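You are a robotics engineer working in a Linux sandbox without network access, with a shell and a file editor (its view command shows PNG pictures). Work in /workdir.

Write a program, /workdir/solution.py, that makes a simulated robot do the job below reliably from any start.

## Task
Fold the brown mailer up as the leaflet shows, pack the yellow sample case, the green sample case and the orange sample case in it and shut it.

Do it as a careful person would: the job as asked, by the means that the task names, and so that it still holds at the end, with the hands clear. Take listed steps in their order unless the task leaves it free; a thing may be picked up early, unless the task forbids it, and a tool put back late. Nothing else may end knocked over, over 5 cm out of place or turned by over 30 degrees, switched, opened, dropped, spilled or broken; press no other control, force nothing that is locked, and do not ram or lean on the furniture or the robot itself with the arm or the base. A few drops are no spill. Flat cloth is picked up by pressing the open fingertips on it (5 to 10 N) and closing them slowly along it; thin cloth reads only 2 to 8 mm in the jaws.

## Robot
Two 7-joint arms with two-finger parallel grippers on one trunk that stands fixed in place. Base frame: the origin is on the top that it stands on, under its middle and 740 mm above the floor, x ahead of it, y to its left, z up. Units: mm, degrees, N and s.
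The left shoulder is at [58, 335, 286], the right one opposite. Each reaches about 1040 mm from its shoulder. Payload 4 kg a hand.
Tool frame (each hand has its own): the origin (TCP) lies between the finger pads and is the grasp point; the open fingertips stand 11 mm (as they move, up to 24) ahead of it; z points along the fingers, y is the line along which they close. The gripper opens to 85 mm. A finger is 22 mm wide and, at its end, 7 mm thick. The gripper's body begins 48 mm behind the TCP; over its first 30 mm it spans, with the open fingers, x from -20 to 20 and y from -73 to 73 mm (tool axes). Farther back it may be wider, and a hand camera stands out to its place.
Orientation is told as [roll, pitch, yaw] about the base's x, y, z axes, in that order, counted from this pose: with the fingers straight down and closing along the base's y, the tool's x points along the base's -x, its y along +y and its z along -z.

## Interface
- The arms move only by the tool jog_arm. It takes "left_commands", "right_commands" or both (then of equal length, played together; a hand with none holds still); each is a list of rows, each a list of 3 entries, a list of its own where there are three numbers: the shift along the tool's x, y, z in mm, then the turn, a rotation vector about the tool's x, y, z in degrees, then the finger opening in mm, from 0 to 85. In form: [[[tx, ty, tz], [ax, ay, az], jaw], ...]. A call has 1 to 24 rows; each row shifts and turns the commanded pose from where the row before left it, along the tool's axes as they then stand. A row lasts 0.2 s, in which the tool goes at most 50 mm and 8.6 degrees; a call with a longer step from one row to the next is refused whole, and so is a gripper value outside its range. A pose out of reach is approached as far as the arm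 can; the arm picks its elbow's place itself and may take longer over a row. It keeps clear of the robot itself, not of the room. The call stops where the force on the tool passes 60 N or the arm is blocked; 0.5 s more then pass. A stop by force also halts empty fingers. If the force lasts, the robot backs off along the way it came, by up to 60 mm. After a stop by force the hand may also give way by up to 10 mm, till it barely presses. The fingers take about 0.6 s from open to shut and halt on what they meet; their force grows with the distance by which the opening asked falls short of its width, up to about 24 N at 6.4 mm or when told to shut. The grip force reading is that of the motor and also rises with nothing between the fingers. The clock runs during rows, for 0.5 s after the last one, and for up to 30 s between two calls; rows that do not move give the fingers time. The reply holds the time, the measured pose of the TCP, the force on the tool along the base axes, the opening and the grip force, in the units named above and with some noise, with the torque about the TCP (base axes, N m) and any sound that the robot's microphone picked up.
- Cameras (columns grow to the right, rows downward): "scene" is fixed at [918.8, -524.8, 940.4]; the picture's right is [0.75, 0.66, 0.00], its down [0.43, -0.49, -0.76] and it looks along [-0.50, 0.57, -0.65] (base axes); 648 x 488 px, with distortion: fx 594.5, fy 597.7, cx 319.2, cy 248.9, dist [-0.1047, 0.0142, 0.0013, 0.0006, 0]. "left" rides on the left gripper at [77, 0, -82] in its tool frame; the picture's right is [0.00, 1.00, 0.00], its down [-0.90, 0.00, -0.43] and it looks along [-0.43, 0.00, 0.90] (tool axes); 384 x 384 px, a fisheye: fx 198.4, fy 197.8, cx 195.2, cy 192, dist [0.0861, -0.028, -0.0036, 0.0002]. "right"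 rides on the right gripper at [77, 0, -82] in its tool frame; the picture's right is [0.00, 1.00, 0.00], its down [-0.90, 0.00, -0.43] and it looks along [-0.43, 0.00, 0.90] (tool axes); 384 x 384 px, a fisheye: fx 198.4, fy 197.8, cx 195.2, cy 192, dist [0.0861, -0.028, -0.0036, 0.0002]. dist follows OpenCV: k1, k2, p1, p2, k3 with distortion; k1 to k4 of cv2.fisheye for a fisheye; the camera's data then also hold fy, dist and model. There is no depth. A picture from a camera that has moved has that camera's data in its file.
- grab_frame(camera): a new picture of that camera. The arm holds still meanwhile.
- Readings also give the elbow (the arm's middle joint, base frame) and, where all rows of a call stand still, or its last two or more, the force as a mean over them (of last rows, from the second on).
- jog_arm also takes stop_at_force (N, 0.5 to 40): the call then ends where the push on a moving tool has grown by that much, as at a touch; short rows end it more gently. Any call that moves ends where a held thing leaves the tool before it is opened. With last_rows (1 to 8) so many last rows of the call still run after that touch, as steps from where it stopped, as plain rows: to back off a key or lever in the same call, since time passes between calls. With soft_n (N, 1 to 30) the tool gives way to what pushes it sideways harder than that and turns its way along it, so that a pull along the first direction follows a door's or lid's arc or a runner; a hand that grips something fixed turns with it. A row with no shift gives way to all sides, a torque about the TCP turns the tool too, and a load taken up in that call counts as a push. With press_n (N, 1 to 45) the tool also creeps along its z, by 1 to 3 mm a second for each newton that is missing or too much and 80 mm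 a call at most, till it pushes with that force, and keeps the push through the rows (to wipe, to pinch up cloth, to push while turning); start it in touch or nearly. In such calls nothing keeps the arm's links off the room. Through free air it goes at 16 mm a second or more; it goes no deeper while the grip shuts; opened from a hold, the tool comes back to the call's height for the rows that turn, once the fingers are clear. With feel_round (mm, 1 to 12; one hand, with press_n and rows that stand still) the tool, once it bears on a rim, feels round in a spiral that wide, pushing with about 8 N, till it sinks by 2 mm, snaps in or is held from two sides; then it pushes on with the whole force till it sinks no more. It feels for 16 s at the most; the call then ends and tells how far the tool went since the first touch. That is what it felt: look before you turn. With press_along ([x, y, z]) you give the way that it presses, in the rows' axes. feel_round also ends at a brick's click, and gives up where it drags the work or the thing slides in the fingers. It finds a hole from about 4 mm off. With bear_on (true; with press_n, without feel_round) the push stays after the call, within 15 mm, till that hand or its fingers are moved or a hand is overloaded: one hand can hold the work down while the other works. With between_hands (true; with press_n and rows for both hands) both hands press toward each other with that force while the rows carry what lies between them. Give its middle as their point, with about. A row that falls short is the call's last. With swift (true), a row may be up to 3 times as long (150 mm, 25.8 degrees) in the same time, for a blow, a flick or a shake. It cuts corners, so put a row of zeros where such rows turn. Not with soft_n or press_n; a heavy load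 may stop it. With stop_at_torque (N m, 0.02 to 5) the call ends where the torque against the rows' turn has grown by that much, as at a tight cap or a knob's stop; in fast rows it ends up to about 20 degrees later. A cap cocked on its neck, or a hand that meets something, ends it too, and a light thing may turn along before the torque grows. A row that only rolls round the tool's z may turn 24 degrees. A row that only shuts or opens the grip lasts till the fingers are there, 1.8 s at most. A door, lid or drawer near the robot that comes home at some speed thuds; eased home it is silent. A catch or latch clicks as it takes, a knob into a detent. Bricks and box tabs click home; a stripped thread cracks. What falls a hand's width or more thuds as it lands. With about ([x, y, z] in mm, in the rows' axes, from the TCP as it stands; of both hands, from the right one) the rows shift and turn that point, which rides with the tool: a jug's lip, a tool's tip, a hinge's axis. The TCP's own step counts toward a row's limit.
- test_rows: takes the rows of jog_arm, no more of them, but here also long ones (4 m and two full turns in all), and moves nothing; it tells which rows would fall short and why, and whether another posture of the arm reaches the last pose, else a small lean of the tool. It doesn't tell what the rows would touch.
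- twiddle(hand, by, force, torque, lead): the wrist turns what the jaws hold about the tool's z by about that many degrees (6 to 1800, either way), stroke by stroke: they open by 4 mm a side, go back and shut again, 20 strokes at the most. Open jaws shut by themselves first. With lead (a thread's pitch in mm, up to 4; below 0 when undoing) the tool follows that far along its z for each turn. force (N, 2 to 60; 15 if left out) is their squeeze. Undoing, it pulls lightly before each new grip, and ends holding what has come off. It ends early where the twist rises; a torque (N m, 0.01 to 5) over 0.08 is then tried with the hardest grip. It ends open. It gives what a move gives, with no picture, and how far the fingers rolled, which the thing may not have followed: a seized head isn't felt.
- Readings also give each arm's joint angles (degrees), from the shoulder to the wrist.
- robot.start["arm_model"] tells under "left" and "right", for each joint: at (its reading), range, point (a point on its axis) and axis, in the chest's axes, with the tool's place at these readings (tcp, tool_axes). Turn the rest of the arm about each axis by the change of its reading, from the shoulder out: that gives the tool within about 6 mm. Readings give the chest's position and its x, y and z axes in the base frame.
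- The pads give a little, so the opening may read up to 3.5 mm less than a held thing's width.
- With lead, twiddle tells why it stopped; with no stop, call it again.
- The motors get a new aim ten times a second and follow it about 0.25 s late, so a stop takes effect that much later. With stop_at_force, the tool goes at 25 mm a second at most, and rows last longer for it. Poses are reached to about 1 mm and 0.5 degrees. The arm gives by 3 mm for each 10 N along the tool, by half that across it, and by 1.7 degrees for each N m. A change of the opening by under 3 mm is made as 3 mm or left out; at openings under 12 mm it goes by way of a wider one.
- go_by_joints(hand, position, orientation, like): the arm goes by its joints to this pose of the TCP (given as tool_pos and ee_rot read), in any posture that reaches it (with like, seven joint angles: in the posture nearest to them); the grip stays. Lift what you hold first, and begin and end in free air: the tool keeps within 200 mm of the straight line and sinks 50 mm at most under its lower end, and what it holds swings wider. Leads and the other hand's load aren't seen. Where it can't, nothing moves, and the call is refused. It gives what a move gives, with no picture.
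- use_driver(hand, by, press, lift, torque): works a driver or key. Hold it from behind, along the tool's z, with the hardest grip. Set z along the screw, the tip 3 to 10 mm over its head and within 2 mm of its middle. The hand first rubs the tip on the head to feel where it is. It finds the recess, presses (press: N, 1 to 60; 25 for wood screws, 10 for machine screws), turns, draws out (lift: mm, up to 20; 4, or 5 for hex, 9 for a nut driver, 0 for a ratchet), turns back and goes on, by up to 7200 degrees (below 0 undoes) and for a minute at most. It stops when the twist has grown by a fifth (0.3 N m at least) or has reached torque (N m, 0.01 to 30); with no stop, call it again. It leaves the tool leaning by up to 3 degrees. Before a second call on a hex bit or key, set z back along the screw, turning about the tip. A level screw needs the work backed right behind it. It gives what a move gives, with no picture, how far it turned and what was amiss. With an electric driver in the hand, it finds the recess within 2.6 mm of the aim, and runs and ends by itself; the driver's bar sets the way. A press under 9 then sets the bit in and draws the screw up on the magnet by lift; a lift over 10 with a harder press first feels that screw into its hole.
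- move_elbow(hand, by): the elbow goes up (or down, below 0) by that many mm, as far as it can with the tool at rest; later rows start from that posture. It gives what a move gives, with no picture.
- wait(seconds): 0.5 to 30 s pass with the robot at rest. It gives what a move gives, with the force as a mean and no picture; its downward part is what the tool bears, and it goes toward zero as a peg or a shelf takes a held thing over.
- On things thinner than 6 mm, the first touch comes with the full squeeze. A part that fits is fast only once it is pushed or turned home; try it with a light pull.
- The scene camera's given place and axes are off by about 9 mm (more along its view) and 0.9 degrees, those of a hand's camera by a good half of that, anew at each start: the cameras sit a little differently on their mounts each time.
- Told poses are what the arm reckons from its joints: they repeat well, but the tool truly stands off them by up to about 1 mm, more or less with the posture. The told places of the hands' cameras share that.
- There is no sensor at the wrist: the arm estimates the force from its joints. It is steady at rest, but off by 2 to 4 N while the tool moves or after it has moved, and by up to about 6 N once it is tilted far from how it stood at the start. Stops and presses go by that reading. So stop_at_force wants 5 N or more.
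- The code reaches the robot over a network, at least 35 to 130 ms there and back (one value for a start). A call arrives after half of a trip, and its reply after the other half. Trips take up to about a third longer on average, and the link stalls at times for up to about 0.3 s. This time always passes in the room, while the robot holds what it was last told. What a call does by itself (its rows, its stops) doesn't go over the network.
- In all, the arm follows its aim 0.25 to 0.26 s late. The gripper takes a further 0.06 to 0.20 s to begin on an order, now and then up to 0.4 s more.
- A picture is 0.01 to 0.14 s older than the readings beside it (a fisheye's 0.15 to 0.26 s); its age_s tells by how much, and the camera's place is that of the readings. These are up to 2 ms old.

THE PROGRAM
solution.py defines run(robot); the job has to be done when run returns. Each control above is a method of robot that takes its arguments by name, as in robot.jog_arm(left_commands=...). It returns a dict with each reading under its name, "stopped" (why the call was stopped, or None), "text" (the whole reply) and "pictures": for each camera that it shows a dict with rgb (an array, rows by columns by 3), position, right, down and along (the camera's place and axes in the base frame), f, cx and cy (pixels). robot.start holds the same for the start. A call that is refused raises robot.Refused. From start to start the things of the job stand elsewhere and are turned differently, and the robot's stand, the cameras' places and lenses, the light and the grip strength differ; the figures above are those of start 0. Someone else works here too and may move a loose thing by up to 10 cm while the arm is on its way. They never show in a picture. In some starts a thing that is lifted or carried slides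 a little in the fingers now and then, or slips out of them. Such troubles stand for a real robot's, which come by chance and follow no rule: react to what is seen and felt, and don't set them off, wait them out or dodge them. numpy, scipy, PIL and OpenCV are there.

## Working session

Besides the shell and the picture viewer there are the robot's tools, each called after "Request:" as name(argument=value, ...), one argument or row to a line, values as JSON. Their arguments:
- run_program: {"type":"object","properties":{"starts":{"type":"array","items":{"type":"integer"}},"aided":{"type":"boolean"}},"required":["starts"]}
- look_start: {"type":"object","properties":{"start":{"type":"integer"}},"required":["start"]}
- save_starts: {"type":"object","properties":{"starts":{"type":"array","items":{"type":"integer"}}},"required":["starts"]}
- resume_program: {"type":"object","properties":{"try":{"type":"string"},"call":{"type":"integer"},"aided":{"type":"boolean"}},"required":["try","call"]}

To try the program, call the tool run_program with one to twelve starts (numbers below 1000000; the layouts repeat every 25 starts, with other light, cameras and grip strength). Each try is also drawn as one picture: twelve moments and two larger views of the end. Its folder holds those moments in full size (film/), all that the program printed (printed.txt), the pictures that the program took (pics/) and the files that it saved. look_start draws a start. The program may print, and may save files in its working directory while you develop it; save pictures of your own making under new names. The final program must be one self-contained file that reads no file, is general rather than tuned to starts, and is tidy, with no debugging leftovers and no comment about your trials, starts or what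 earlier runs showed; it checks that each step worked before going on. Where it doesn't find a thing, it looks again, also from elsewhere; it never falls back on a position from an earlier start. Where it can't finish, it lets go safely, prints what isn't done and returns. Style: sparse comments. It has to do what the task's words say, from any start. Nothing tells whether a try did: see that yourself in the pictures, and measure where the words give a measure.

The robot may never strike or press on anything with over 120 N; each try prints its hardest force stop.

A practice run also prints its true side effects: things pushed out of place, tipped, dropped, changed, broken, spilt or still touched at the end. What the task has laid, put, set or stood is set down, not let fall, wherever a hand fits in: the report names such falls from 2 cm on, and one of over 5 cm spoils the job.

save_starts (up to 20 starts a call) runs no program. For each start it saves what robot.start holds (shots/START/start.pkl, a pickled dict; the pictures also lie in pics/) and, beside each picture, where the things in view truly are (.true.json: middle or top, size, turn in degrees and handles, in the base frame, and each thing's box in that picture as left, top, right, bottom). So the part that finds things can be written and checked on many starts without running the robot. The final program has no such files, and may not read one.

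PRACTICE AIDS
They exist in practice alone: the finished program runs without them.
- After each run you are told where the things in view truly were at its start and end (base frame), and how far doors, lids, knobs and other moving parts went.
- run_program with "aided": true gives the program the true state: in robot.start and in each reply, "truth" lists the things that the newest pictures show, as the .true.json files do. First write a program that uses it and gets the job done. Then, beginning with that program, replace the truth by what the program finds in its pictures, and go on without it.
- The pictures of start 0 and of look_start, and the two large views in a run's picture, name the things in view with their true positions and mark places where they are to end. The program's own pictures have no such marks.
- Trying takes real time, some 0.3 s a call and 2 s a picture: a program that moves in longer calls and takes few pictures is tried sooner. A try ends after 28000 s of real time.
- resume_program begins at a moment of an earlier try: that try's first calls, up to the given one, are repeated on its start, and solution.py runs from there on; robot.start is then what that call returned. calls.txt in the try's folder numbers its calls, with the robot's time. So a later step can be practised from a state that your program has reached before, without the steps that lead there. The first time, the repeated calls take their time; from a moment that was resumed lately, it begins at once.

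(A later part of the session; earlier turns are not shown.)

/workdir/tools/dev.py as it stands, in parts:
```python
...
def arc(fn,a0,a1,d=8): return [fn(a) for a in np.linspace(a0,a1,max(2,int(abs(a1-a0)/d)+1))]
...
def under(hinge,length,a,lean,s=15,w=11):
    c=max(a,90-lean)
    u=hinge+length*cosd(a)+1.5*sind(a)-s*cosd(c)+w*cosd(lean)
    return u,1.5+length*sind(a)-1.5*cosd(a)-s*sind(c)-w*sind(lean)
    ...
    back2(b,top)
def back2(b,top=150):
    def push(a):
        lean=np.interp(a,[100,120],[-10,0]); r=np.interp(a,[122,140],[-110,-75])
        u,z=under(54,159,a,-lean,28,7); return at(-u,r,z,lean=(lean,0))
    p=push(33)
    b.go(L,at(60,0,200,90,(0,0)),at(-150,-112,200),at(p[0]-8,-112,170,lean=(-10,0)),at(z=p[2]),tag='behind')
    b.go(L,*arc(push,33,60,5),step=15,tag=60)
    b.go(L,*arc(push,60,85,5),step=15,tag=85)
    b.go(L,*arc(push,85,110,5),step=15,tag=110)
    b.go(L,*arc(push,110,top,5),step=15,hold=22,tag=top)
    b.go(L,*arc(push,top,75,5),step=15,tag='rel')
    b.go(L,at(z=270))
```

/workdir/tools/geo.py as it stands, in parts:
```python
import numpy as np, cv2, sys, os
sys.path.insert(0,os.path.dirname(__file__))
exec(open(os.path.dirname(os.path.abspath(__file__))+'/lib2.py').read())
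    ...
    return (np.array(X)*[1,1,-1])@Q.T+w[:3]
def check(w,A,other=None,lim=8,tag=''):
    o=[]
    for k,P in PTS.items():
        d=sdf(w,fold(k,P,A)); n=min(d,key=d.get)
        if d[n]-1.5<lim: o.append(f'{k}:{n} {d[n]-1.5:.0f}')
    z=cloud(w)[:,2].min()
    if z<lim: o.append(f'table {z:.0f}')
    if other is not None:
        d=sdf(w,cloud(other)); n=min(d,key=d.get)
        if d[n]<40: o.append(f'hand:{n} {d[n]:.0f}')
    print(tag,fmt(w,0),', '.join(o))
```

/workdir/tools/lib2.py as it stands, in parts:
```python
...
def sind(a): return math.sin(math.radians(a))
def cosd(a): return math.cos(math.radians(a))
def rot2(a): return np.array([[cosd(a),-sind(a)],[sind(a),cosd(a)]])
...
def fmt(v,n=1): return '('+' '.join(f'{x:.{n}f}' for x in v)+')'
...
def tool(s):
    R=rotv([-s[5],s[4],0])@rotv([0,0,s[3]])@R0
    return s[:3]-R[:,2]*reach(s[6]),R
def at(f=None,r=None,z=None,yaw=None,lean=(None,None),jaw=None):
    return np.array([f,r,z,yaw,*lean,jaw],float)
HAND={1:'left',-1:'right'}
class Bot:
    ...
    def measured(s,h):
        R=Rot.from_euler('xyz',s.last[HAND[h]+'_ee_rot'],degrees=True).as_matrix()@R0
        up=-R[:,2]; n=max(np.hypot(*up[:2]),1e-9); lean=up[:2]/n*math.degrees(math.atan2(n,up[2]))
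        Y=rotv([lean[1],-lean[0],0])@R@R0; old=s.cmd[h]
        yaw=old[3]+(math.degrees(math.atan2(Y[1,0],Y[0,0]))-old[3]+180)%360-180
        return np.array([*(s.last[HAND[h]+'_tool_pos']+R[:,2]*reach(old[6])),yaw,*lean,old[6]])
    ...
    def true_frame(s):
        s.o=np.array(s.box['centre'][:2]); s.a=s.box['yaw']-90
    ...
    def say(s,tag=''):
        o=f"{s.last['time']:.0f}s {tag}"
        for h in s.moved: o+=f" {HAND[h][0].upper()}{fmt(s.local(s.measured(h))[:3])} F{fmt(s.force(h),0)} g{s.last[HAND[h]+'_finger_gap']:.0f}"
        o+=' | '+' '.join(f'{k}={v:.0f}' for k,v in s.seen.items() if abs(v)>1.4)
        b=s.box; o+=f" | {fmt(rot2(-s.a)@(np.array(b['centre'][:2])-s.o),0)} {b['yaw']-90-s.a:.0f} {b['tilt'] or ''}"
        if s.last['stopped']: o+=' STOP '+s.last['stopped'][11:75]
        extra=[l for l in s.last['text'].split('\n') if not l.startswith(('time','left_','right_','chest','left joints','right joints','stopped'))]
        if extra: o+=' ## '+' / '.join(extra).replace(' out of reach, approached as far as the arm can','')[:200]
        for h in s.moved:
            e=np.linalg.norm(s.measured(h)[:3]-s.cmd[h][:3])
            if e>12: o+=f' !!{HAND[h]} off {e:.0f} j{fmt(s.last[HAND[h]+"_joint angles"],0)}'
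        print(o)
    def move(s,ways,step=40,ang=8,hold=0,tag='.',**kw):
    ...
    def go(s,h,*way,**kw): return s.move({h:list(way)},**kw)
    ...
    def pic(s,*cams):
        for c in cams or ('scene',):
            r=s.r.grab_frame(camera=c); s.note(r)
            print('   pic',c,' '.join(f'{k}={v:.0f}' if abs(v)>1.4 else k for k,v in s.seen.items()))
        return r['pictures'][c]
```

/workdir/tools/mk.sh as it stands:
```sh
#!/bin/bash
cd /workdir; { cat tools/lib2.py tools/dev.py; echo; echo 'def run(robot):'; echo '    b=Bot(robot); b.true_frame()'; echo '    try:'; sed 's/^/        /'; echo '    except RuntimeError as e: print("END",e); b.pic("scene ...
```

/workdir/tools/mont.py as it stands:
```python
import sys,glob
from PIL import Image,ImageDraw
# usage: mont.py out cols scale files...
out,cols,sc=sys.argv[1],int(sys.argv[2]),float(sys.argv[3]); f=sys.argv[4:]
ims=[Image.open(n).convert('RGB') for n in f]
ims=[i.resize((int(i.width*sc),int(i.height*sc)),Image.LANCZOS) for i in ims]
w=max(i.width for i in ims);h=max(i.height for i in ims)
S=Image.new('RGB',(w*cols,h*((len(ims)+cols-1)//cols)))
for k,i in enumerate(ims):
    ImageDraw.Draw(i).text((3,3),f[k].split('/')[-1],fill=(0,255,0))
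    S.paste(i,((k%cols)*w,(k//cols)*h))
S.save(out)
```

```bash
cd /workdir; cat >> tools/geo.py <<'E'
def touch(p,n,yaw,lean,jaw=0):
    Q=tool(at(0,0,0,yaw,lean,0))[1]; n=np.array(n,float)
    w=max(11*abs(n@Q[:,0])+y*abs(n@Q[:,1])+h*(n@Q[:,2]) for y,h in((6.5,0),(10,14),(13,26)))
    return at(*(np.array(p)+n*(w+1.5)),yaw,lean,jaw)
E
cat > /tmp/t.py <<'E'
exec(open('/workdir/tools/geo.py').read().replace('__file__',"'/workdir/tools/geo.py'"))
A=dict(F=90,B=79,L=8)
s=1
hold=at(54,-35,40,-90,(0,-30),3)
for a in range(-10,171,15):
    lean=(np.interp(a,[0,60,120],[0,20,18]),np.interp(a,[60,140],[42,5]))
    z=np.interp(a,[60,150],[32,38]); d=31
    p=(-54-z*cosd(79)+d*sind(a),95+d*cosd(a),z)
    w=touch(p,(-cosd(a),sind(a),0),np.interp(a,[50,120],[270,180]),lean)
    check(w,{**A,'rbe':a,'B':79+np.interp(a,[0,90,160],[5,0,-5])},hold,tag=a,lim=14)
E
python3 /tmp/t.py
```

```text
-10 (-84 122 32 270 0 42 0) rbe:fin+ 2, rw:box 11
5 (-72 127 32 270 2 42 0) rbe:fin+ 1
20 (-62 129 32 270 7 42 0) rbe:fin+ 2
35 (-52 127 32 270 12 42 0) rbe:pad+ 1
50 (-45 125 32 270 17 42 0) rbe:tip+ 1
65 (-37 119 32 251 20 40 0) rbe:tip+ 0
80 (-32 112 33 231 19 33 0) rbe:tip+ 0
95 (-29 104 34 212 19 26 0) rbe:tip+ 0
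110 (-28 95 35 193 18 19 0) rbe:tip+ 1
125 (-28 87 36 180 18 12 0) rbe:tip+ 1
140 (-31 80 37 180 18 5 0) rbe:tip+ 2
155 (-36 73 38 180 18 5 0) rbe:tip+ 3
170 (-43 67 38 180 18 5 0) B:tip- 10, rbe:tip+ 4
```

```bash
cd /workdir; python3 - <<'E'
s=open('tools/geo.py').read()
s=s.replace("def check(w,A,other=None,lim=8,tag=''):\n    o=[]","ORG=np.array([328,90,0])\ndef check(w,A,other=None,lim=8,tag='',h=0):\n    o=[]\n    if h:\n        d=np.linalg.norm(w[:3]+ORG-tool(w)[1][:,2]*333-[58,335*h,286])\n        if d<265 or d>710: o.append(f'REACH {d:.0f}')")
open('tools/geo.py','w').write(s)
E
cat >> tools/dev.py <<'E'
def touch(p,n,yaw,lean,jaw=0):
    Q=tool(at(0,0,0,yaw,lean,0))[1]; n=np.array(n,float)
    w=max(11*abs(n@Q[:,0])+y*abs(n@Q[:,1])+h*(n@Q[:,2]) for y,h in((6.5,0),(10,14),(13,26)))
    return at(*(np.array(p)+n*(w+1.5)),yaw,lean,jaw)
def grip_front(b,h):
    b.go(h,at(60,h*35,110,h*270,(0,h*30),32),at(z=40))
    b.go(h,at(58,jaw=0),hold=3)
    b.go(h,at(54),hold=1,tag='pinch')
def let_front(b,h):
    b.go(h,at(58,jaw=32),hold=2); b.go(h,at(z=130))
def back_ear(s,a):
    lean=(np.interp(a,[0,60,120],[14,22,18]),s*np.interp(a,[60,140],[42,5]))
    z=np.interp(a,[60,150],[32,38]); d=31
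    return touch((-54-z*cosd(np.interp(a,[0,160],[84,72]))+d*sind(a),s*(95+d*cosd(a)),z),(-cosd(a),s*sind(a),0),s*np.interp(a,[50,120],[270,180]),lean)
def front_ear(s,a):
    d=30
    return touch((54-d*sind(a),s*(95+d*cosd(a)),40),(cosd(a),s*sind(a),0),s*180,(5,s*10))
def ears(b,s,top=165):
    fn=lambda a:back_ear(s,a); p=fn(-22)
    b.go(s,at(p[0]-5,s*200,110,p[3],p[4:6],0),at(r=s*175,z=p[2]),p,tag='behind')
    b.go(s,*arc(fn,-22,60),step=10,tag=60)
    b.go(s,*arc(fn,60,top),step=10,hold=22,tag=top)
    b.go(s,*arc(fn,top,70),at(-25,s*135,45),at(z=90),step=15,tag='rel')
    fn=lambda a:front_ear(s,a); p=fn(-20)
    b.go(s,at(p[0],p[1],90,p[3],p[4:6],0),p,tag='before')
    b.go(s,*arc(fn,-20,top),step=10,hold=22,tag=top)
    b.go(s,*arc(fn,top,70),at(25,s*135,45),at(z=110),step=15,tag='rel')
E
cat > /tmp/t.py <<'E'
exec(open('/workdir/tools/geo.py').read().replace('__file__',"'/workdir/tools/geo.py'"))
exec(open('/workdir/tools/dev.py').read())
A=dict(F=90,B=79,L=8)
for s in (1,-1):
  hold=at(54,-35*s,40,-270*s,(0,-30*s),3); check(hold,A,h=-s)
  for a in range(-22,171,24):
    check(back_ear(s,a),{**A,'lr'[s>0]+'be':max(a,0),'B':79+np.interp(a,[0,90,160],[5,0,-5])},hold,tag=a,lim=14,h=s)
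E
python3 /tmp/t.py
```

```text
 (54 -35 40 -270 0 -30 3) F:tip- -0
-22 (-94 114 32 270 14 42 0) rbe:kn1+ -1, rw:box 0
2 (-77 127 32 270 14 42 0) rbe:fin+ -2
26 (-60 130 32 270 17 42 0) rbe:fin+ 1
50 (-44 125 32 270 21 42 0) rbe:tip+ 0
74 (-34 115 33 239 21 36 0) rbe:tip+ 0
98 (-30 102 35 208 19 24 0) rbe:tip+ 0
122 (-31 89 36 180 18 13 0) rbe:tip+ -0
146 (-36 77 38 180 18 5 0) rbe:tip+ -0
170 (-48 67 38 180 18 5 0) B:tip- 5, rbe:tip+ -0
 (54 35 40 270 0 30 3) F:tip+ -0
-22 (-94 -114 32 -270 14 -42 0) lbe:kn1- -1, lw:box 0
2 (-77 -127 32 -270 14 -42 0) lbe:fin- -2
26 (-60 -130 32 -270 17 -42 0) lbe:fin- 1
50 (-44 -125 32 -270 21 -42 0) lbe:tip- 0
74 (-34 -115 33 -239 21 -36 0) lbe:tip- 0
98 (-30 -102 35 -208 19 -24 0) lbe:tip- 0
122 (-31 -89 36 -180 18 -13 0) lbe:tip- -0
146 (-36 -77 38 -180 18 -5 0) lbe:tip- -0
170 (-48 -67 38 -180 18 -5 0) B:tip+ 5, lbe:tip- -0
```

```bash
cd /workdir; python3 - <<'E'
s=open('tools/dev.py').read()
s=s.replace("fn=lambda a:back_ear(s,a); p=fn(-22)","fn=lambda a:back_ear(s,a); p=fn(0); p[0]-=14")
s=s.replace("arc(fn,-22,60)","arc(fn,0,60)").replace("s*np.interp(a,[60,140],[42,5])","s*np.interp(a,[20,60,140],[46,42,5])")
open('tools/dev.py','w').write(s)
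E
tools/mk.sh <<'E'
b.cmd[R][3]=-270
b.go(L,at(-60,100,290,180),at(0,220,200,270,(10,30)),tag='aside')
b.go(R,at(z=100)); b.pic('scene'); b.true_frame()
grip_front(b,R)
ears(b,1); b.pic('right','scene')
let_front(b,R)
b.go(R,at(0,-220,200,-270,(10,-30),0))
grip_front(b,L)
ears(b,-1); b.pic('left','scene')
E
```

```text
(no output)
```

Request:
resume_program(
  try="031_start7",
  call=49,
  aided=true,
)

```text
start 7: the program ran to its end; ended at 221 s after 35 calls; force stops 0; side effects: mailer front is still touched; picture: runs/032_start7/film.png
truly, at the start (base frame, mm): brown mailer middle [239.0, 94.0, 2.0], turned 90.0 degrees; yellow sample case middle [79.0, -123.0, 9.0], turned 1.0 degrees; brown mailer inside top [235.0, 94.0, 3.0], turned 90.0 degrees; green sample case middle [149.0, -209.0, 9.0], turned 148.0 degrees; orange sample case middle [297.0, 413.0, 9.0], turned 151.0 degrees; brown mailer left front ear middle [323.0, -25.0, 2.0], turned to -0.0 degrees (shut 90.0, open 0.0); brown mailer front wall middle [324.0, 94.0, 2.0], turned to 0.0 degrees (shut 90.0, open 0.0); brown mailer left outer wall middle [239.0, -36.0, 2.0], turned to -0.0 degrees (shut 90.0, open 0.0); brown mailer left wall top middle [239.0, -71.0, 2.0], turned to 0.0 degrees (shut 90.0, open 0.0); brown mailer left inner wall middle [239.0, -105.0, 2.0], turned to 0.0 degrees (shut 90.0, open 0.0); brown mailer right front ear middle [323.0, 213.0, 2.0], turned to -0.0 degrees (shut 90.0, open 0.0); brown mailer left back ear middle [155.0, -25.0, 2.0], turned to 0.0 degrees (shut 90.0, open 0.0); brown mailer right inner wall middle [239.0, 293.0, 2.0], turned to 0.0 degrees (shut 90.0, open 0.0); brown mailer back wall middle [153.0, 94.0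, 2.0], turned to -0.0 degrees (shut 90.0, open 0.0); brown mailer right wall top middle [239.0, 259.0, 2.0], turned to 0.0 degrees (shut 90.0, open 0.0); brown mailer right outer wall middle [239.0, 224.0, 2.0], turned to -0.0 degrees (shut 90.0, open 0.0)
truly, at the end (base frame, mm): brown mailer middle [329.0, 90.0, 2.0], turned 91.0 degrees; yellow sample case middle [79.0, -123.0, 9.0], turned 1.0 degrees; brown mailer inside top [325.0, 90.0, 3.0], turned 91.0 degrees; green sample case middle [149.0, -209.0, 9.0], turned 148.0 degrees; orange sample case middle [297.0, 413.0, 9.0], turned 151.0 degrees; brown mailer front wall middle [383.0, 92.0, 33.0], turned to 89.6 degrees (shut 90.0, open 0.0); brown mailer right front ear middle [357.0, 184.0, 32.0], turned to 95.3 degrees (shut 90.0, open 0.0); brown mailer left front ear middle [361.0, -3.0, 32.0], turned to 91.5 degrees (shut 90.0, open 0.0); brown mailer right back ear middle [283.0, 187.0, 39.0], turned to 83.3 degrees (shut 90.0, open 0.0); brown mailer right outer wall middle [326.0, 220.0, 2.0], turned to 0.1 degrees (shut 90.0, open 0.0); brown mailer left back ear middle [287.0, -5.0, 39.0], turned to 89.8 degrees (shut 90.0, open 0.0); brown mailer left lid wing middle [237.0, -22.0, 110.0], turned to 1.3 degrees (shut 90.0, open 0.0); brown mailer left outer wall middle [332.0, -40.0, 2.0], turned to 0.0 degrees (shut 90.0, open 0.0); brown mailer left wall top middle [332.0, -74.0, 2.0], turned to -0.3 degrees (shut 90.0, open 0.0); brown mailer back wall middle [262.0, 89.0, 31.0], turned to 66.6 degrees (shut 90.0, open 0.0); brown mailer right wall top middle [326.0, 255.0, 2.0], turned to 0.4 degrees (shut 90.0, open 0.0)
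truly, parts that move: brown mailer left front ear turns from 90 (shut) to 0 (open) degrees: -0 at the start, -0.7 to 158 on the way, 91.5 at the end; brown mailer front wall turns from 90 (shut) to 0 (open) degrees: 0 at the start, 0 to 91.7 on the way, 89.6 at the end; brown mailer left outer wall turns from 90 (shut) to 0 (open) degrees: -0 at the start, -1.4 to 0.1 on the way, 0 at the end; brown mailer left wall top turns from 90 (shut) to 0 (open) degrees: 0 at the start, -0.4 to 0.4 on the way, -0.3 at the end; brown mailer left inner wall turns from 90 (shut) to 0 (open) degrees: 0 at the start, 0 to 0.8 on the way, 0.3 at the end; brown mailer right front ear turns from 90 (shut) to 0 (open) degrees: -0 at the start, -0.7 to 163.7 on the way, 95.3 at the end; brown mailer left back ear turns from 90 (shut) to 0 (open) degrees: 0 at the start, -6.7 to 154.4 on the way, 89.8 at the end; brown mailer right inner wall turns from 90 (shut) to 0 (open) degrees: 0 at the start, 0 to 0 on the way, -0 at the end
130s aside L(-0.8 220.2 200.5) F(1 2 0) g0 | F=82 B=79 L=8 | (0 0) 0 
   pic scene lw li lt lfe lbe lo rw L=8 B=79 F=82 T
136s pinch R(51.4 -34.9 36.6) F(-1 -0 2) g3 | F=90 B=76 L=7 | (-3 -2) 1 
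139s behind L(-92.9 126.4 32.3) F(-1 1 -2) g0 | F=90 B=76 | (-3 -2) 1 
141s 60 L(-39.7 122.0 31.8) F(-1 2 -2) g0 | rbe=48 F=92 B=93 L=7 | (-2 -2) 0 1
151s 165 L(-45.4 69.8 38.0) F(3 -0 -1) g0 | rbe=144 F=90 B=65 L=7 | (-4 -3) 1 
156s rel L(-26.2 136.2 90.2) F(1 1 -0) g0 | F=90 rbe=84 B=65 | (-3 -2) 1 
159s before L(78.7 119.1 39.5) F(-2 1 -1) g0 | F=90 B=65 rbe=84 | (-3 -2) 1 
169s 165 L(29.8 71.1 39.5) F(-0 1 -1) g0 | rfe=164 F=90 rbe=83 B=66 | (-2 -3) 0 
174s rel L(24.3 135.3 110.2) F(-2 -2 -2) g0 | F=90 rfe=95 rbe=83 B=67 | (-3 -3) 1 
   pic right F=90 lfe rfe=95 lo rbe=83 B=67 rw ro rt lt lbe
   pic scene F=90 lfe rfe=95 lo rbe=83 B=67 rw ro rt lt lbe
183s pinch L(53.2 35.6 39.3) F(-2 0 -0) g3 | F=90 rfe=95 rbe=83 B=67 L=6 | (-1 -2) 0 
186s behind R(-93.2 -127.9 27.2) F(-2 1 1) g0 | F=90 rfe=95 rbe=83 B=68 | (-1 -2) 0 
188s 60 R(-40.6 -123.4 27.6) F(-2 -1 -0) g0 | lbe=50 F=91 rfe=95 rbe=83 B=91 | (-0 -2) 1 1
198s 165 R(-46.9 -70.1 33.5) F(1 1 0) g0 | lbe=154 F=90 rfe=95 B=61 L=6 rbe=83 | (-2 -1) 0 
203s rel R(-26.0 -137.1 85.4) F(-1 1 -0) g0 | F=90 rfe=95 lbe=90 rbe=83 B=62 | (-1 -2) 0 
206s before R(77.9 -117.7 36.1) F(-0 1 -1) g0 | F=90 rfe=95 rbe=83 lbe=90 B=62 | (-1 -2) 0 
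216s 165 R(28.4 -70.5 36.0) F(-1 -1 -0) g0 | lfe=158 F=90 rfe=95 lbe=90 rbe=83 B=66 | (-0 -2) 1 
221s rel R(23.5 -135.5 106.1) F(0 -0 0) g0 | F=90 rfe=95 lfe=92 rbe=83 lbe=90 B=67 | (-1 -2) 0 
   pic left F=90 rfe=95 lfe=92 rbe=83 ro lbe=90 lw lo lt B=67 rt li L=6
   pic scene F=90 rfe=95 lfe=92 rbe=83 ro lbe=90 lw lo lt B=67 rt li
```

```bash
cd /workdir; cat >> tools/dev.py <<'E'
def tilt_hold(s,t):
    u,z=rot2(t)@[63,40]; return at(54,s*(u-98),z,lean=(0,-s*(30+t)))
def side_up(s,a):
    u,z=under(98,131,a,45,14,6.5); return at(0,s*u,z,s*180,(10,s*45),0)
def side_over(s,p,rho=48):
    lean=np.interp(p,[0,45,90,140],[45,18,12,0]); n=np.array([cosd(p),sind(p)]); y=np.array([cosd(lean),-sind(lean)])
    c=np.array([np.interp(p,[0,180],[98,91.5]),65])+rho*np.array([-n[1],n[0]])+1.5*n
    pad=c+y*6.5*np.clip(.5+2*n@y,0,1)
    jaw=min(np.interp(p,[15,60],[0,66]),(np.interp(p,[90,130],[109,100])-pad[0])/y[0])
    u,z=pad+y*jaw/2
    return at(0,s*u,z,s*180,(10,s*lean),jaw)
def nudge_back(b,s,top=96):
    def push(a):
        u,z=under(54,159,a,10,28,7); return at(-u,s*110,z,s*270,(-10,0),0)
    p=push(55)
    b.go(s,at(-20,s*220,170,s*270,(0,0),0),at(p[0],s*200,170,lean=(-10,0)),at(z=p[2]),p)
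    b.go(s,*arc(push,55,top,5),step=15,hold=10,tag=top)
    b.go(s,*arc(push,top,65,5),at(r=s*220),step=15,tag='rel')
def side(b,s):
    p=side_up(s,25)
    b.move({s:at(0,s*265,110,s*180,(10,s*45),0),-s:tilt_hold(s,12)},ang=4,tag='tilt')
    b.go(s,at(r=p[1]+s*35,z=p[2]-4),p,step=20,tag='under')
    b.go(-s,tilt_hold(s,0),ang=3,tag='flat')
    b.go(s,*arc(lambda a:side_up(s,a),25,85),step=15,tag=85)
    fn=lambda p:side_over(s,p)
    b.go(s,*arc(fn,5,45),step=10,tag=45)
    b.go(s,*arc(fn,45,90),step=10,tag=90)
    b.pic(HAND[-s])
    b.go(s,*arc(fn,90,135),step=10,tag=135)
    b.go(s,*arc(fn,135,170),step=10,tag=170)
    b.go(s,at(0,s*95,15,jaw=0),hold=5,tag='squeeze')
    b.go(s,at(jaw=30),at(z=110),tag='off')
E
cat > /tmp/t.py <<'E'
exec(open('/workdir/tools/geo.py').read().replace('__file__',"'/workdir/tools/geo.py'"))
exec(open('/workdir/tools/dev.py').read())
A=dict(F=90,B=82,L=5,lfe=90,rfe=90,lbe=90,rbe=90)
s=-1
hold=at(54,-35*s,40,-270*s,(0,-30*s),3)
for a in range(25,91,20): check(side_up(s,a),{**A,'lo':a},hold,tag=a,lim=10,h=s)
for p in range(5,181,16): check(side_over(s,p),{**A,'lo':90,'lt':p/2,'li':p/2},hold,tag=p,lim=10,h=s)
E
python3 /tmp/t.py
```

```text
25 (0 -212 41 -180 10 -45 0) li:pad- -3
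45 (0 -186 79 -180 10 -45 0) li:pad- -3
65 (0 -153 102 -180 10 -45 0) li:tip- -0
85 (0 -114 113 -180 10 -45 0) li:tip- -0
5 (0 -100 109 -180 10 -42 0) li:tip- -1
21 (0 -91 105 -180 10 -32 9) li:tip- -2
37 (0 -90 95 -180 10 -23 32) li:tip- -3
53 (0 -87 86 -180 10 -17 46) li:tip- -4
69 (0 -82 75 -180 10 -15 55) lo:tip+ 9, lt:tip+ 9, li:tip- -5
85 (0 -79 64 -180 10 -13 62) lo:tip+ 9, li:tip- -4
101 (0 -77 52 -180 10 -9 60) lfe:tip+ 10, lo:tip+ 7, lt:pad+ 10, li:tip- -4
117 (0 -77 42 -180 10 -6 53) lfe:tip+ 6, lbe:tip+ 7, lo:tip+ 3, lt:pad+ 6, li:tip- -3
133 (0 -79 33 -180 10 -2 43) lfe:tip+ 3, lbe:tip+ 4, lo:tip+ 0, lt:fin+ 1, li:tip- -3
149 (0 -83 25 -180 10 -0 33) lfe:kn2+ 1, lbe:tip+ 3, lo:kn2+ -1, lt:kn2+ -1, li:tip- -2
165 (0 -89 19 -180 10 -0 22) lfe:kn2+ 0, lbe:tip+ 3, lo:kn2+ -3, lt:kn2+ -3, li:tip- -1
```

```bash
cd /workdir; sed -i 's/c=np.array(\[np.interp(p,\[0,180\],\[98,91.5\]),65\])/c=np.array([98-6.5*sind(p\/2),65+6.5*cosd(p\/2)])/' tools/dev.py
tools/mk.sh <<'E'
b.cmd[L][3]=270; b.cmd[L][6]=0; b.cmd[L]=b.measured(L)
nudge_back(b,R)
side(b,R); b.pic('left','right','scene')
E
tail -3 runs/032_start7/calls.txt
```

```text
82 220.7 s jog_arm
83 220.8 s grab_frame
84 220.8 s grab_frame
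```

Request:
resume_program(
  try="032_start7",
  call=82,
  aided=true,
)

```text
start 7: the program ran to its end; ended at 259 s after 18 calls; force stops 0; side effects: mailer front is still touched; picture: runs/033_start7/film.png
truly, at the start (base frame, mm): brown mailer middle [239.0, 94.0, 2.0], turned 90.0 degrees; yellow sample case middle [79.0, -123.0, 9.0], turned 1.0 degrees; brown mailer inside top [235.0, 94.0, 3.0], turned 90.0 degrees; green sample case middle [149.0, -209.0, 9.0], turned 148.0 degrees; orange sample case middle [297.0, 413.0, 9.0], turned 151.0 degrees; brown mailer left front ear middle [323.0, -25.0, 2.0], turned to -0.0 degrees (shut 90.0, open 0.0); brown mailer front wall middle [324.0, 94.0, 2.0], turned to 0.0 degrees (shut 90.0, open 0.0); brown mailer left outer wall middle [239.0, -36.0, 2.0], turned to -0.0 degrees (shut 90.0, open 0.0); brown mailer left wall top middle [239.0, -71.0, 2.0], turned to 0.0 degrees (shut 90.0, open 0.0); brown mailer left inner wall middle [239.0, -105.0, 2.0], turned to 0.0 degrees (shut 90.0, open 0.0); brown mailer right front ear middle [323.0, 213.0, 2.0], turned to -0.0 degrees (shut 90.0, open 0.0); brown mailer left back ear middle [155.0, -25.0, 2.0], turned to 0.0 degrees (shut 90.0, open 0.0); brown mailer right inner wall middle [239.0, 293.0, 2.0], turned to 0.0 degrees (shut 90.0, open 0.0); brown mailer back wall middle [153.0, 94.0, 2.0], turned to -0.0 degrees (shut 90.0, open 0.0); brown mailer right wall top middle [239.0, 259.0, 2.0], turned to 0.0 degrees (shut 90.0, open 0.0); brown mailer right outer wall middle [239.0, 224.0, 2.0], turned to -0.0 degrees (shut 90.0, open 0.0)
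truly, at the end (base frame, mm): brown mailer middle [329.0, 88.0, 4.0], turned 91.0 degrees; yellow sample case middle [79.0, -123.0, 9.0], turned 1.0 degrees; brown mailer inside top [325.0, 88.0, 5.0], turned 91.0 degrees; green sample case middle [149.0, -209.0, 9.0], turned 148.0 degrees; brown mailer front wall middle [383.0, 89.0, 35.0], turned to 89.4 degrees (shut 90.0, open 0.0); brown mailer right front ear middle [357.0, 182.0, 33.0], turned to 95.1 degrees (shut 90.0, open 0.0); brown mailer left inner wall middle [330.0, -23.0, 78.0], turned to 64.3 degrees (shut 90.0, open 0.0); brown mailer left lid wing middle [257.0, -21.0, 120.0], turned to 1.2 degrees (shut 90.0, open 0.0); brown mailer left front ear middle [361.0, -6.0, 37.0], turned to 89.5 degrees (shut 90.0, open 0.0); brown mailer left back ear middle [293.0, -8.0, 40.0], turned to 87.3 degrees (shut 90.0, open 0.0); brown mailer left outer wall middle [331.0, -30.0, 31.0], turned to 51.1 degrees (shut 90.0, open 0.0); brown mailer right back ear middle [289.0, 185.0, 36.0], turned to 83.3 degrees (shut 90.0, open 0.0); brown mailer right outer wall middle [326.0, 218.0, 2.0], turned to 1.2 degrees (shut 90.0, open 0.0); brown mailer lid middle [254.0, 89.0, 117.0], turned to 6.5 degrees (shut 90.0, open 0.0); brown mailer back wall middle [267.0, 87.0, 34.0], turned to 77.2 degrees (shut 90.0, open 0.0); brown mailer right wall top middle [326.0, 252.0, 2.0], turned to 1.1 degrees (shut 90.0, open 0.0)
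truly, parts that move: brown mailer left front ear turns from 90 (shut) to 0 (open) degrees: -0 at the start, -0.7 to 158 on the way, 89.5 at the end; brown mailer front wall turns from 90 (shut) to 0 (open) degrees: 0 at the start, 0 to 91.7 on the way, 89.4 at the end; brown mailer left outer wall turns from 90 (shut) to 0 (open) degrees: -0 at the start, -0 to 90.4 on the way, 51.1 at the end; brown mailer left wall top turns from 90 (shut) to 0 (open) degrees: 0 at the start, -0.4 to 65.5 on the way, 32.9 at the end; brown mailer left inner wall turns from 90 (shut) to 0 (open) degrees: 0 at the start, 0 to 116.7 on the way, 64.3 at the end; brown mailer right front ear turns from 90 (shut) to 0 (open) degrees: -0 at the start, -0.7 to 163.7 on the way, 95.1 at the end; brown mailer left back ear turns from 90 (shut) to 0 (open) degrees: 0 at the start, -1.2 to 154.4 on the way, 87.3 at the end; brown mailer right inner wall turns from 90 (shut) to 0 (open) degrees: 0 at the start, 0 to 0 on the way, -0 at the end
230s 96 R(-48.3 -110.3 131.2) F(-1 -0 1) g0 | F=90 rfe=95 rbe=83 L=7 B=92 lbe=90 | (0 0) 0 
233s rel R(-124.8 -219.5 116.4) F(0 1 0) g0 | F=90 rfe=95 rbe=83 B=78 L=7 lfe=92 | (0 0) 0 
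240s tilt R(0.0 -265.4 110.8) F(-1 2 0) g0 L(54.0 44.9 53.3) F(-0 1 -2) g3 | F=90 rfe=95 rbe=83 ro=10 B=76 rt=2 lfe=92 L=7 | (0 1) 0 12
241s under R(-0.5 -212.1 41.5) F(-1 1 1) g0 | F=90 rfe=95 rbe=83 ro=10 B=76 rt=2 lfe=92 L=7 | (0 1) 0 12
243s flat L(55.1 35.6 40.9) F(1 0 -1) g3 | li=7 F=89 rfe=95 lt=8 lo=19 rbe=83 B=76 lfe=92 lbe=90 | (1 -2) 0 1
246s 85 R(0.2 -114.4 113.0) F(-1 -0 0) g0 | li=6 F=89 rfe=95 lt=7 lo=80 lfe=92 lbe=90 rbe=83 B=76 | (-0 -2) 0 1
248s 45 R(0.7 -89.2 98.9) F(-1 -0 2) g42 | li=13 lt=32 F=89 rfe=95 lo=90 lfe=92 lbe=92 rbe=83 L=7 | (-0 -1) 0 1
250s 90 R(-0.0 -77.5 64.8) F(-0 -2 2) g65 | lt=65 li=23 lo=90 F=89 rfe=95 lfe=92 lbe=97 rbe=83 B=76 | (-0 -1) 0 1
   pic left lt=66 li=23 lo=90 F=89 rfe=95 lfe=92 lbe=97 lw rbe=83 ro B=76 L=7
252s 135 R(0.1 -78.8 35.2) F(1 -0 4) g44 | li=73 lt=61 lo=90 lfe=92 lbe=95 F=90 rfe=95 B=76 rbe=83 L=7 | (-1 0) 0 1
254s 170 R(0.3 -89.4 24.9) F(-1 2 14) g24 | li=106 lo=90 lt=55 lfe=92 lbe=91 F=90 rfe=95 rbe=83 B=76 L=7 | (-1 0) 0 1
256s squeeze R(0.2 -93.9 22.0) F(-1 -0 16) g14 | li=117 lo=90 lt=56 lfe=90 lbe=90 F=90 rfe=95 rbe=83 B=77 L=7 | (0 0) 0 1
259s off R(-0.3 -95.6 110.9) F(0 -0 -1) g30 | F=89 rfe=95 li=64 lt=33 lfe=90 lbe=87 lo=51 rbe=83 L=6 B=77 | (-0 -2) 0 1
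   pic left F=89 rfe=95 li=64 lw lt=33 lfe=90 lbe=87 lo=51 rbe=83 ro L=6 B=77
   pic right F=89 rfe=95 li=64 lw lfe=90 lbe=87 lo=51 rbe=83 ro L=6 B=77
   pic scene F=89 rfe=95 li=64 lw lfe=90 lbe=87 lo=51 rbe=83 ro L=6 B=77 rt
```

```bash
cd /workdir; ls runs/033_start7/pics | tail -12; cat runs/033_start7/calls.txt | tail -19; python3 tools/mont.py view/a.png 2 1.8 $(ls runs/033_start7/pics/*.png | tail -4 | head -3)
```

```text
126_left.json
126_left.png
131_left.json
131_left.png
132_right.json
132_right.png
133_scene.json
133_scene.png
82 220.7 s jog_arm
83 225.5 s jog_arm
84 229.8 s jog_arm
85 233.4 s jog_arm
86 238.8 s jog_arm
87 239.7 s jog_arm
88 241.4 s jog_arm
89 242.8 s jog_arm
90 246.3 s jog_arm
91 248.3 s jog_arm
92 250.0 s jog_arm
93 250.1 s grab_frame
94 252.3 s jog_arm
95 254.0 s jog_arm
96 256.2 s jog_arm
97 259.0 s jog_arm
98 259.0 s grab_frame
99 259.1 s grab_frame
100 259.1 s grab_frame
```

View /workdir/view/a.png

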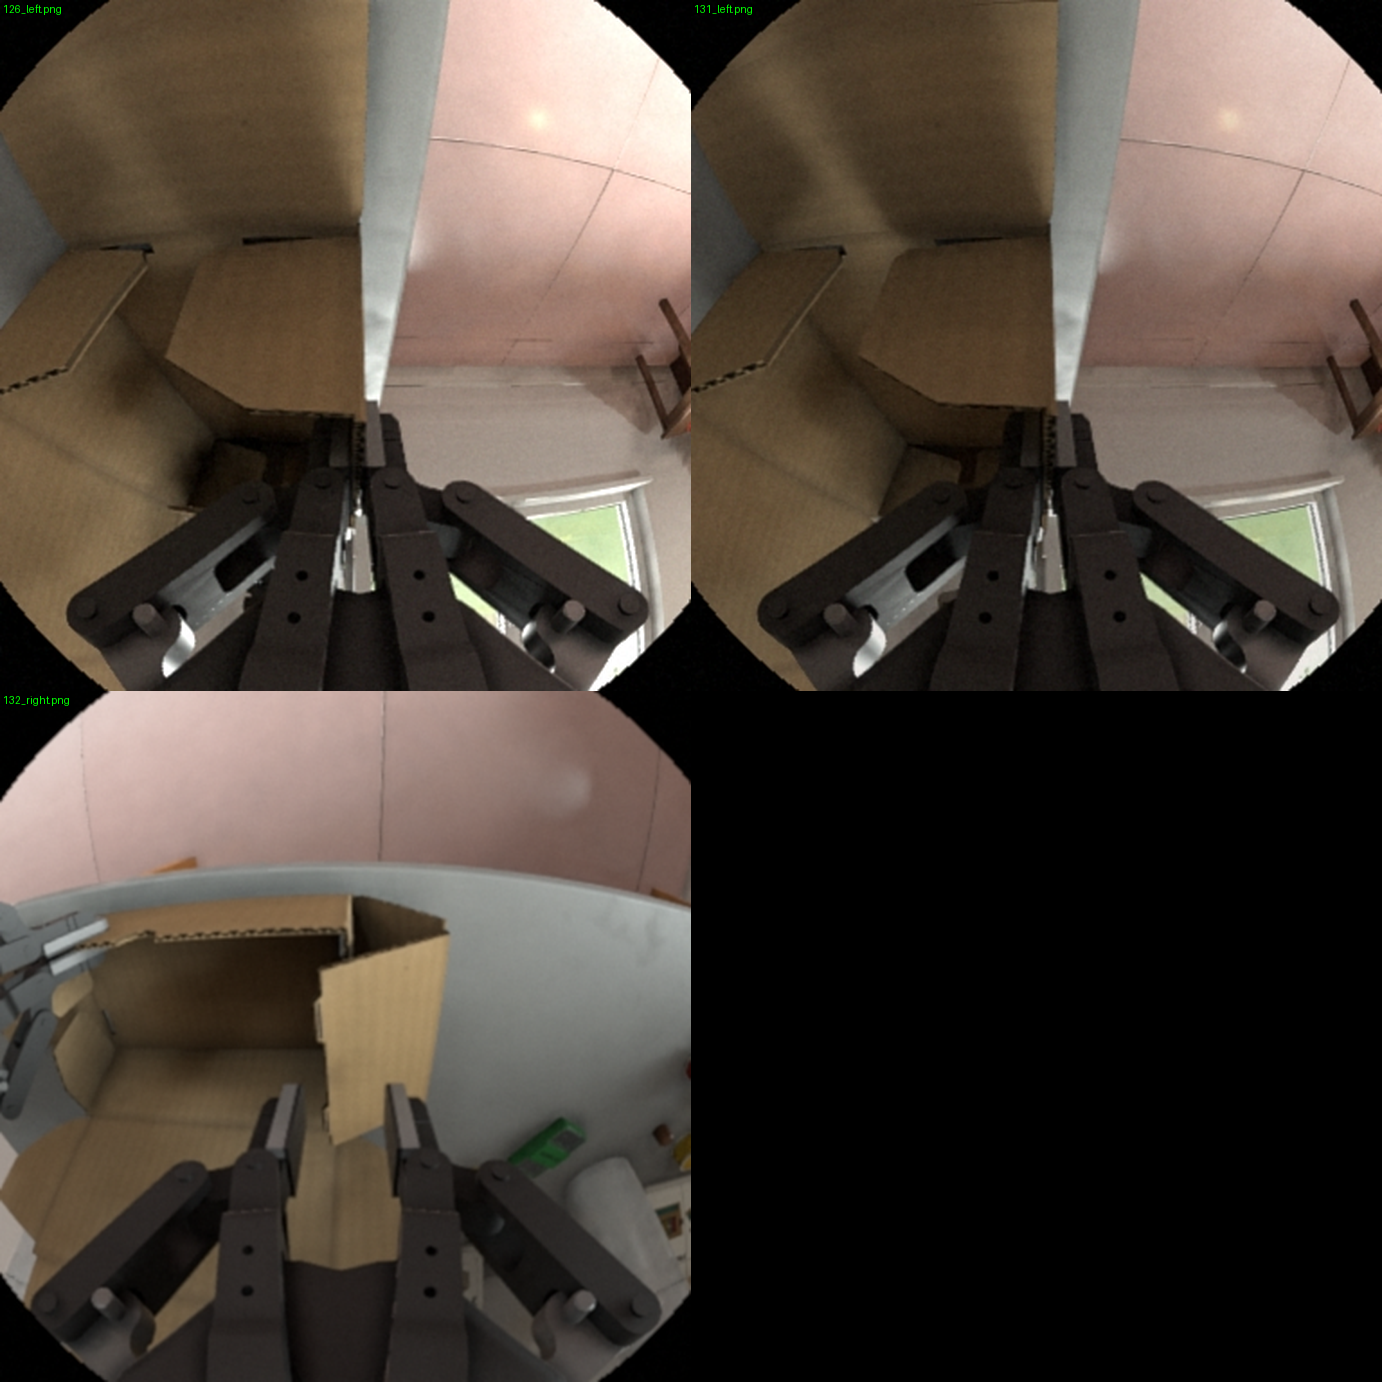

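```bash
cd /workdir; python3 - <<'E'
s=open('tools/dev.py').read()
s=s.replace("def side_over(s,p,rho=48):\n","def side_over(s,p):\n    rho=np.interp(p,[20,70,115,150],[48,19,19,34]); t=min(p*.8,90)\n")
s=s.replace("98-6.5*sind(p/2),65+6.5*cosd(p/2)","98-6.5*sind(t),65+6.5*cosd(t)")
s=s.replace("np.interp(p,[15,60],[0,66])","np.interp(p,[15,45],[0,45])")
open('tools/dev.py','w').write(s)
s=open('tools/lib2.py').read()
s=s.replace("g{s.last[HAND[h]+'_finger_gap']:.0f}\"","g{s.last[HAND[h]+'_finger_gap']:.0f}/{s.last[HAND[h]+'_grip_force']:.0f}\"")
open('tools/lib2.py','w').write(s)
E
tools/mk.sh <<'E'
s=-1; fn=lambda p:side_over(s,p)
b.o=np.array([329.,90])
for p,q in ((45,70),(70,90),(90,105),(105,120),(120,135),(135,150),(150,165)):
    b.go(s,*arc(fn,p,q,5),step=6,hold=2,tag=q); print(fmt(fn(q),0))
b.go(s,at(0,s*95,31,jaw=0),hold=5,tag='squeeze')
b.go(s,at(z=26),hold=5,tag='down')
b.pic('right')
b.go(s,at(jaw=30),at(z=110),tag='off')
b.pic('right')
E
```

```text
(no output)
```

Request:
resume_program(
  try="033_start7",
  call=91,
  aided=true,
)

```text
start 7: the program ran to its end; ended at 269 s after 12 calls; force stops 0; side effects: mailer front is still touched; picture: runs/034_start7/film.png
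truly, at the start (base frame, mm): brown mailer middle [239.0, 94.0, 2.0], turned 90.0 degrees; yellow sample case middle [79.0, -123.0, 9.0], turned 1.0 degrees; brown mailer inside top [235.0, 94.0, 3.0], turned 90.0 degrees; green sample case middle [149.0, -209.0, 9.0], turned 148.0 degrees; orange sample case middle [297.0, 413.0, 9.0], turned 151.0 degrees; brown mailer left front ear middle [323.0, -25.0, 2.0], turned to -0.0 degrees (shut 90.0, open 0.0); brown mailer front wall middle [324.0, 94.0, 2.0], turned to 0.0 degrees (shut 90.0, open 0.0); brown mailer left outer wall middle [239.0, -36.0, 2.0], turned to -0.0 degrees (shut 90.0, open 0.0); brown mailer left wall top middle [239.0, -71.0, 2.0], turned to 0.0 degrees (shut 90.0, open 0.0); brown mailer left inner wall middle [239.0, -105.0, 2.0], turned to 0.0 degrees (shut 90.0, open 0.0); brown mailer right front ear middle [323.0, 213.0, 2.0], turned to -0.0 degrees (shut 90.0, open 0.0); brown mailer left back ear middle [155.0, -25.0, 2.0], turned to 0.0 degrees (shut 90.0, open 0.0); brown mailer right inner wall middle [239.0, 293.0, 2.0], turned to 0.0 degrees (shut 90.0, open 0.0); brown mailer back wall middle [153.0, 94.0, 2.0], turned to -0.0 degrees (shut 90.0, open 0.0); brown mailer right wall top middle [239.0, 259.0, 2.0], turned to 0.0 degrees (shut 90.0, open 0.0); brown mailer right outer wall middle [239.0, 224.0, 2.0], turned to -0.0 degrees (shut 90.0, open 0.0)
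truly, at the end (base frame, mm): brown mailer middle [329.0, 89.0, 3.0], turned 91.0 degrees; yellow sample case middle [79.0, -123.0, 9.0], turned 1.0 degrees; brown mailer inside top [325.0, 88.0, 4.0], turned 91.0 degrees; green sample case middle [149.0, -209.0, 9.0], turned 148.0 degrees; brown mailer front wall middle [383.0, 90.0, 35.0], turned to 88.9 degrees (shut 90.0, open 0.0); brown mailer right front ear middle [357.0, 182.0, 33.0], turned to 95.1 degrees (shut 90.0, open 0.0); brown mailer left inner wall middle [330.0, -20.0, 73.0], turned to 65.3 degrees (shut 90.0, open 0.0); brown mailer left lid wing middle [257.0, -23.0, 116.0], turned to 1.2 degrees (shut 90.0, open 0.0); brown mailer left front ear middle [361.0, -6.0, 34.0], turned to 89.5 degrees (shut 90.0, open 0.0); brown mailer left back ear middle [293.0, -8.0, 37.0], turned to 87.6 degrees (shut 90.0, open 0.0); brown mailer right back ear middle [289.0, 186.0, 36.0], turned to 83.3 degrees (shut 90.0, open 0.0); brown mailer left outer wall middle [330.0, -29.0, 28.0], turned to 51.7 degrees (shut 90.0, open 0.0); brown mailer right outer wall middle [326.0, 218.0, 2.0], turned to 0.5 degrees (shut 90.0, open 0.0); brown mailer lid middle [255.0, 88.0, 116.0], turned to 6.8 degrees (shut 90.0, open 0.0); brown mailer back wall middle [267.0, 87.0, 33.0], turned to 77.9 degrees (shut 90.0, open 0.0); brown mailer right wall top middle [325.0, 253.0, 3.0], turned to 1.1 degrees (shut 90.0, open 0.0)
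truly, parts that move: brown mailer left front ear turns from 90 (shut) to 0 (open) degrees: -0 at the start, -0 to 91.5 on the way, 89.5 at the end; brown mailer front wall turns from 90 (shut) to 0 (open) degrees: 0 at the start, 0 to 89.8 on the way, 88.9 at the end; brown mailer left outer wall turns from 90 (shut) to 0 (open) degrees: -0 at the start, -0 to 90.4 on the way, 51.7 at the end; brown mailer left wall top turns from 90 (shut) to 0 (open) degrees: 0 at the start, -0.3 to 70.8 on the way, 38 at the end; brown mailer left inner wall turns from 90 (shut) to 0 (open) degrees: 0 at the start, 0 to 114.9 on the way, 65.3 at the end; brown mailer right front ear turns from 90 (shut) to 0 (open) degrees: -0 at the start, -0 to 95.3 on the way, 95.1 at the end; brown mailer left back ear turns from 90 (shut) to 0 (open) degrees: 0 at the start, 0 to 99.5 on the way, 87.6 at the end; brown mailer right inner wall turns from 90 (shut) to 0 (open) degrees: 0 at the start, 0 to 0 on the way, -0 at the end
251s 70 R(-0.1 -93.8 71.2) F(-0 -1 3) g31/1 | lt=66 li=12 F=90 rfe=95 lo=88 lfe=92 lbe=92 rbe=83 L=7 | (-0 -1) 0 
(0 -94 72 -180 10 -15 30)
253s 90 R(-0.2 -91.3 65.0) F(1 -0 5) g35/0 | lt=71 li=22 lo=90 F=90 rfe=95 lfe=92 lbe=100 rbe=83 L=7 | (-1 -1) 0 
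(0 -91 65 -180 10 -12 36)
255s 105 R(-0.3 -88.1 60.9) F(-0 1 7) g34/1 | lt=69 li=36 lo=90 F=90 rfe=95 lfe=92 lbe=99 rbe=83 B=76 | (-1 -1) 0 
(0 -89 60 -180 10 -8 33)
257s 120 R(-0.3 -86.5 54.7) F(-0 1 4) g30/0 | lt=65 li=56 lo=90 lfe=92 F=90 rfe=95 lbe=97 rbe=83 B=76 | (-1 -1) 0 
(0 -87 54 -180 10 -5 30)
259s 135 R(-0.3 -86.0 45.2) F(0 -2 5) g30/2 | lt=61 li=76 lo=90 lfe=92 lbe=95 F=90 rfe=95 rbe=83 B=76 | (-1 -1) 0 1
(0 -85 46 -180 10 -1 29)
260s 150 R(-0.4 -87.1 37.2) F(1 -2 7) g28/3 | lt=58 li=91 lo=90 lfe=92 lbe=94 F=90 rfe=95 rbe=83 B=76 | (-1 -1) 0 1
(0 -87 36 -180 10 -0 27)
263s 165 R(-0.2 -90.7 34.3) F(-0 -1 8) g21/5 | lt=54 li=106 lo=90 lfe=92 lbe=90 F=90 rfe=95 rbe=83 B=77 | (0 0) 0 1
(0 -91 33 -180 10 -0 19)
265s squeeze R(-0.3 -93.7 32.9) F(-0 1 8) g16/17 | lt=54 li=114 lo=90 lfe=90 lbe=89 F=90 rfe=95 rbe=83 B=77 | (-0 -1) 0 1
266s down R(-0.3 -94.3 32.1) F(-3 -2 19) g15/14 | lt=55 li=115 lo=90 lfe=90 lbe=90 F=90 rfe=95 rbe=83 B=78 | (-0 -1) 0 1
   pic right lt=55 li=115 lo=90 lfe=90 lbe=90 F=90 rfe=95 lw rbe=83 ro B=78 L=7
269s off R(0.1 -94.9 109.5) F(-0 1 -1) g30/0 | F=89 rfe=95 li=65 lt=38 lfe=90 lbe=88 rbe=83 lo=52 L=7 B=78 | (-0 -1) 0 1
   pic right F=89 rfe=95 li=65 lw lt=38 lfe=90 lbe=88 rbe=83 lo=52 ro L=7 B=78
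```

```bash
cd /workdir; sed -n 40,48p runs/031_start7/calls.txt; python3 - <<'E'
s=open('tools/dev.py').read()
i=s.index("def back2"); j=s.index("def touch")
s=s[:i]+'''def wing_push(a):
    lean=np.interp(a,[100,120],[-10,0]); r=np.interp(a,[122,140],[-110,-75])
    u,z=under(54,159,a,-lean,28,7); return at(-u,r,z,lean=(lean,0))
def back2(b):
    p=wing_push(33)
    b.go(L,at(60,0,200,90,(0,0)),at(-150,-112,200),at(p[0]-8,-112,170,lean=(-10,0)),at(z=p[2]),tag='behind')
    b.go(L,*arc(wing_push,33,110,5),step=15,tag=110)
    back3(b)
def back3(b,top=167):
    def low(a,d): return touch((-54-d*cosd(a),-72,1.5+d*sind(a)),(-sind(a),0,-cosd(a)),90,(0,0))
    b.go(L,*arc(wing_push,110,140,5),step=15,tag=140)
    b.go(L,low(138,110),low(138,75),step=10,tag='slide')
    b.go(L,low(140,50),step=10,tag='slide')
    b.go(L,*arc(lambda a:low(a,48),140,top,4),hold=22,tag=top)
    b.go(L,*arc(lambda a:low(a,48),top,135,5),low(130,120),step=10,tag='up')
    b.go(L,*arc(wing_push,125,75,5),step=15,tag='rel')
    b.go(L,at(z=270),tag='done')
'''+s[j:]
open('tools/dev.py','w').write(s)
E
tools/mk.sh <<'E'
b.cmd[R][3]=-270
back3(b); b.pic('scene','right')
E
```

```text
40 98.1 s jog_arm
41 99.7 s jog_arm
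42 105.2 s jog_arm
43 106.9 s jog_arm
44 108.7 s jog_arm
45 110.5 s jog_arm
46 115.9 s jog_arm
47 118.4 s jog_arm
48 122.8 s jog_arm
```

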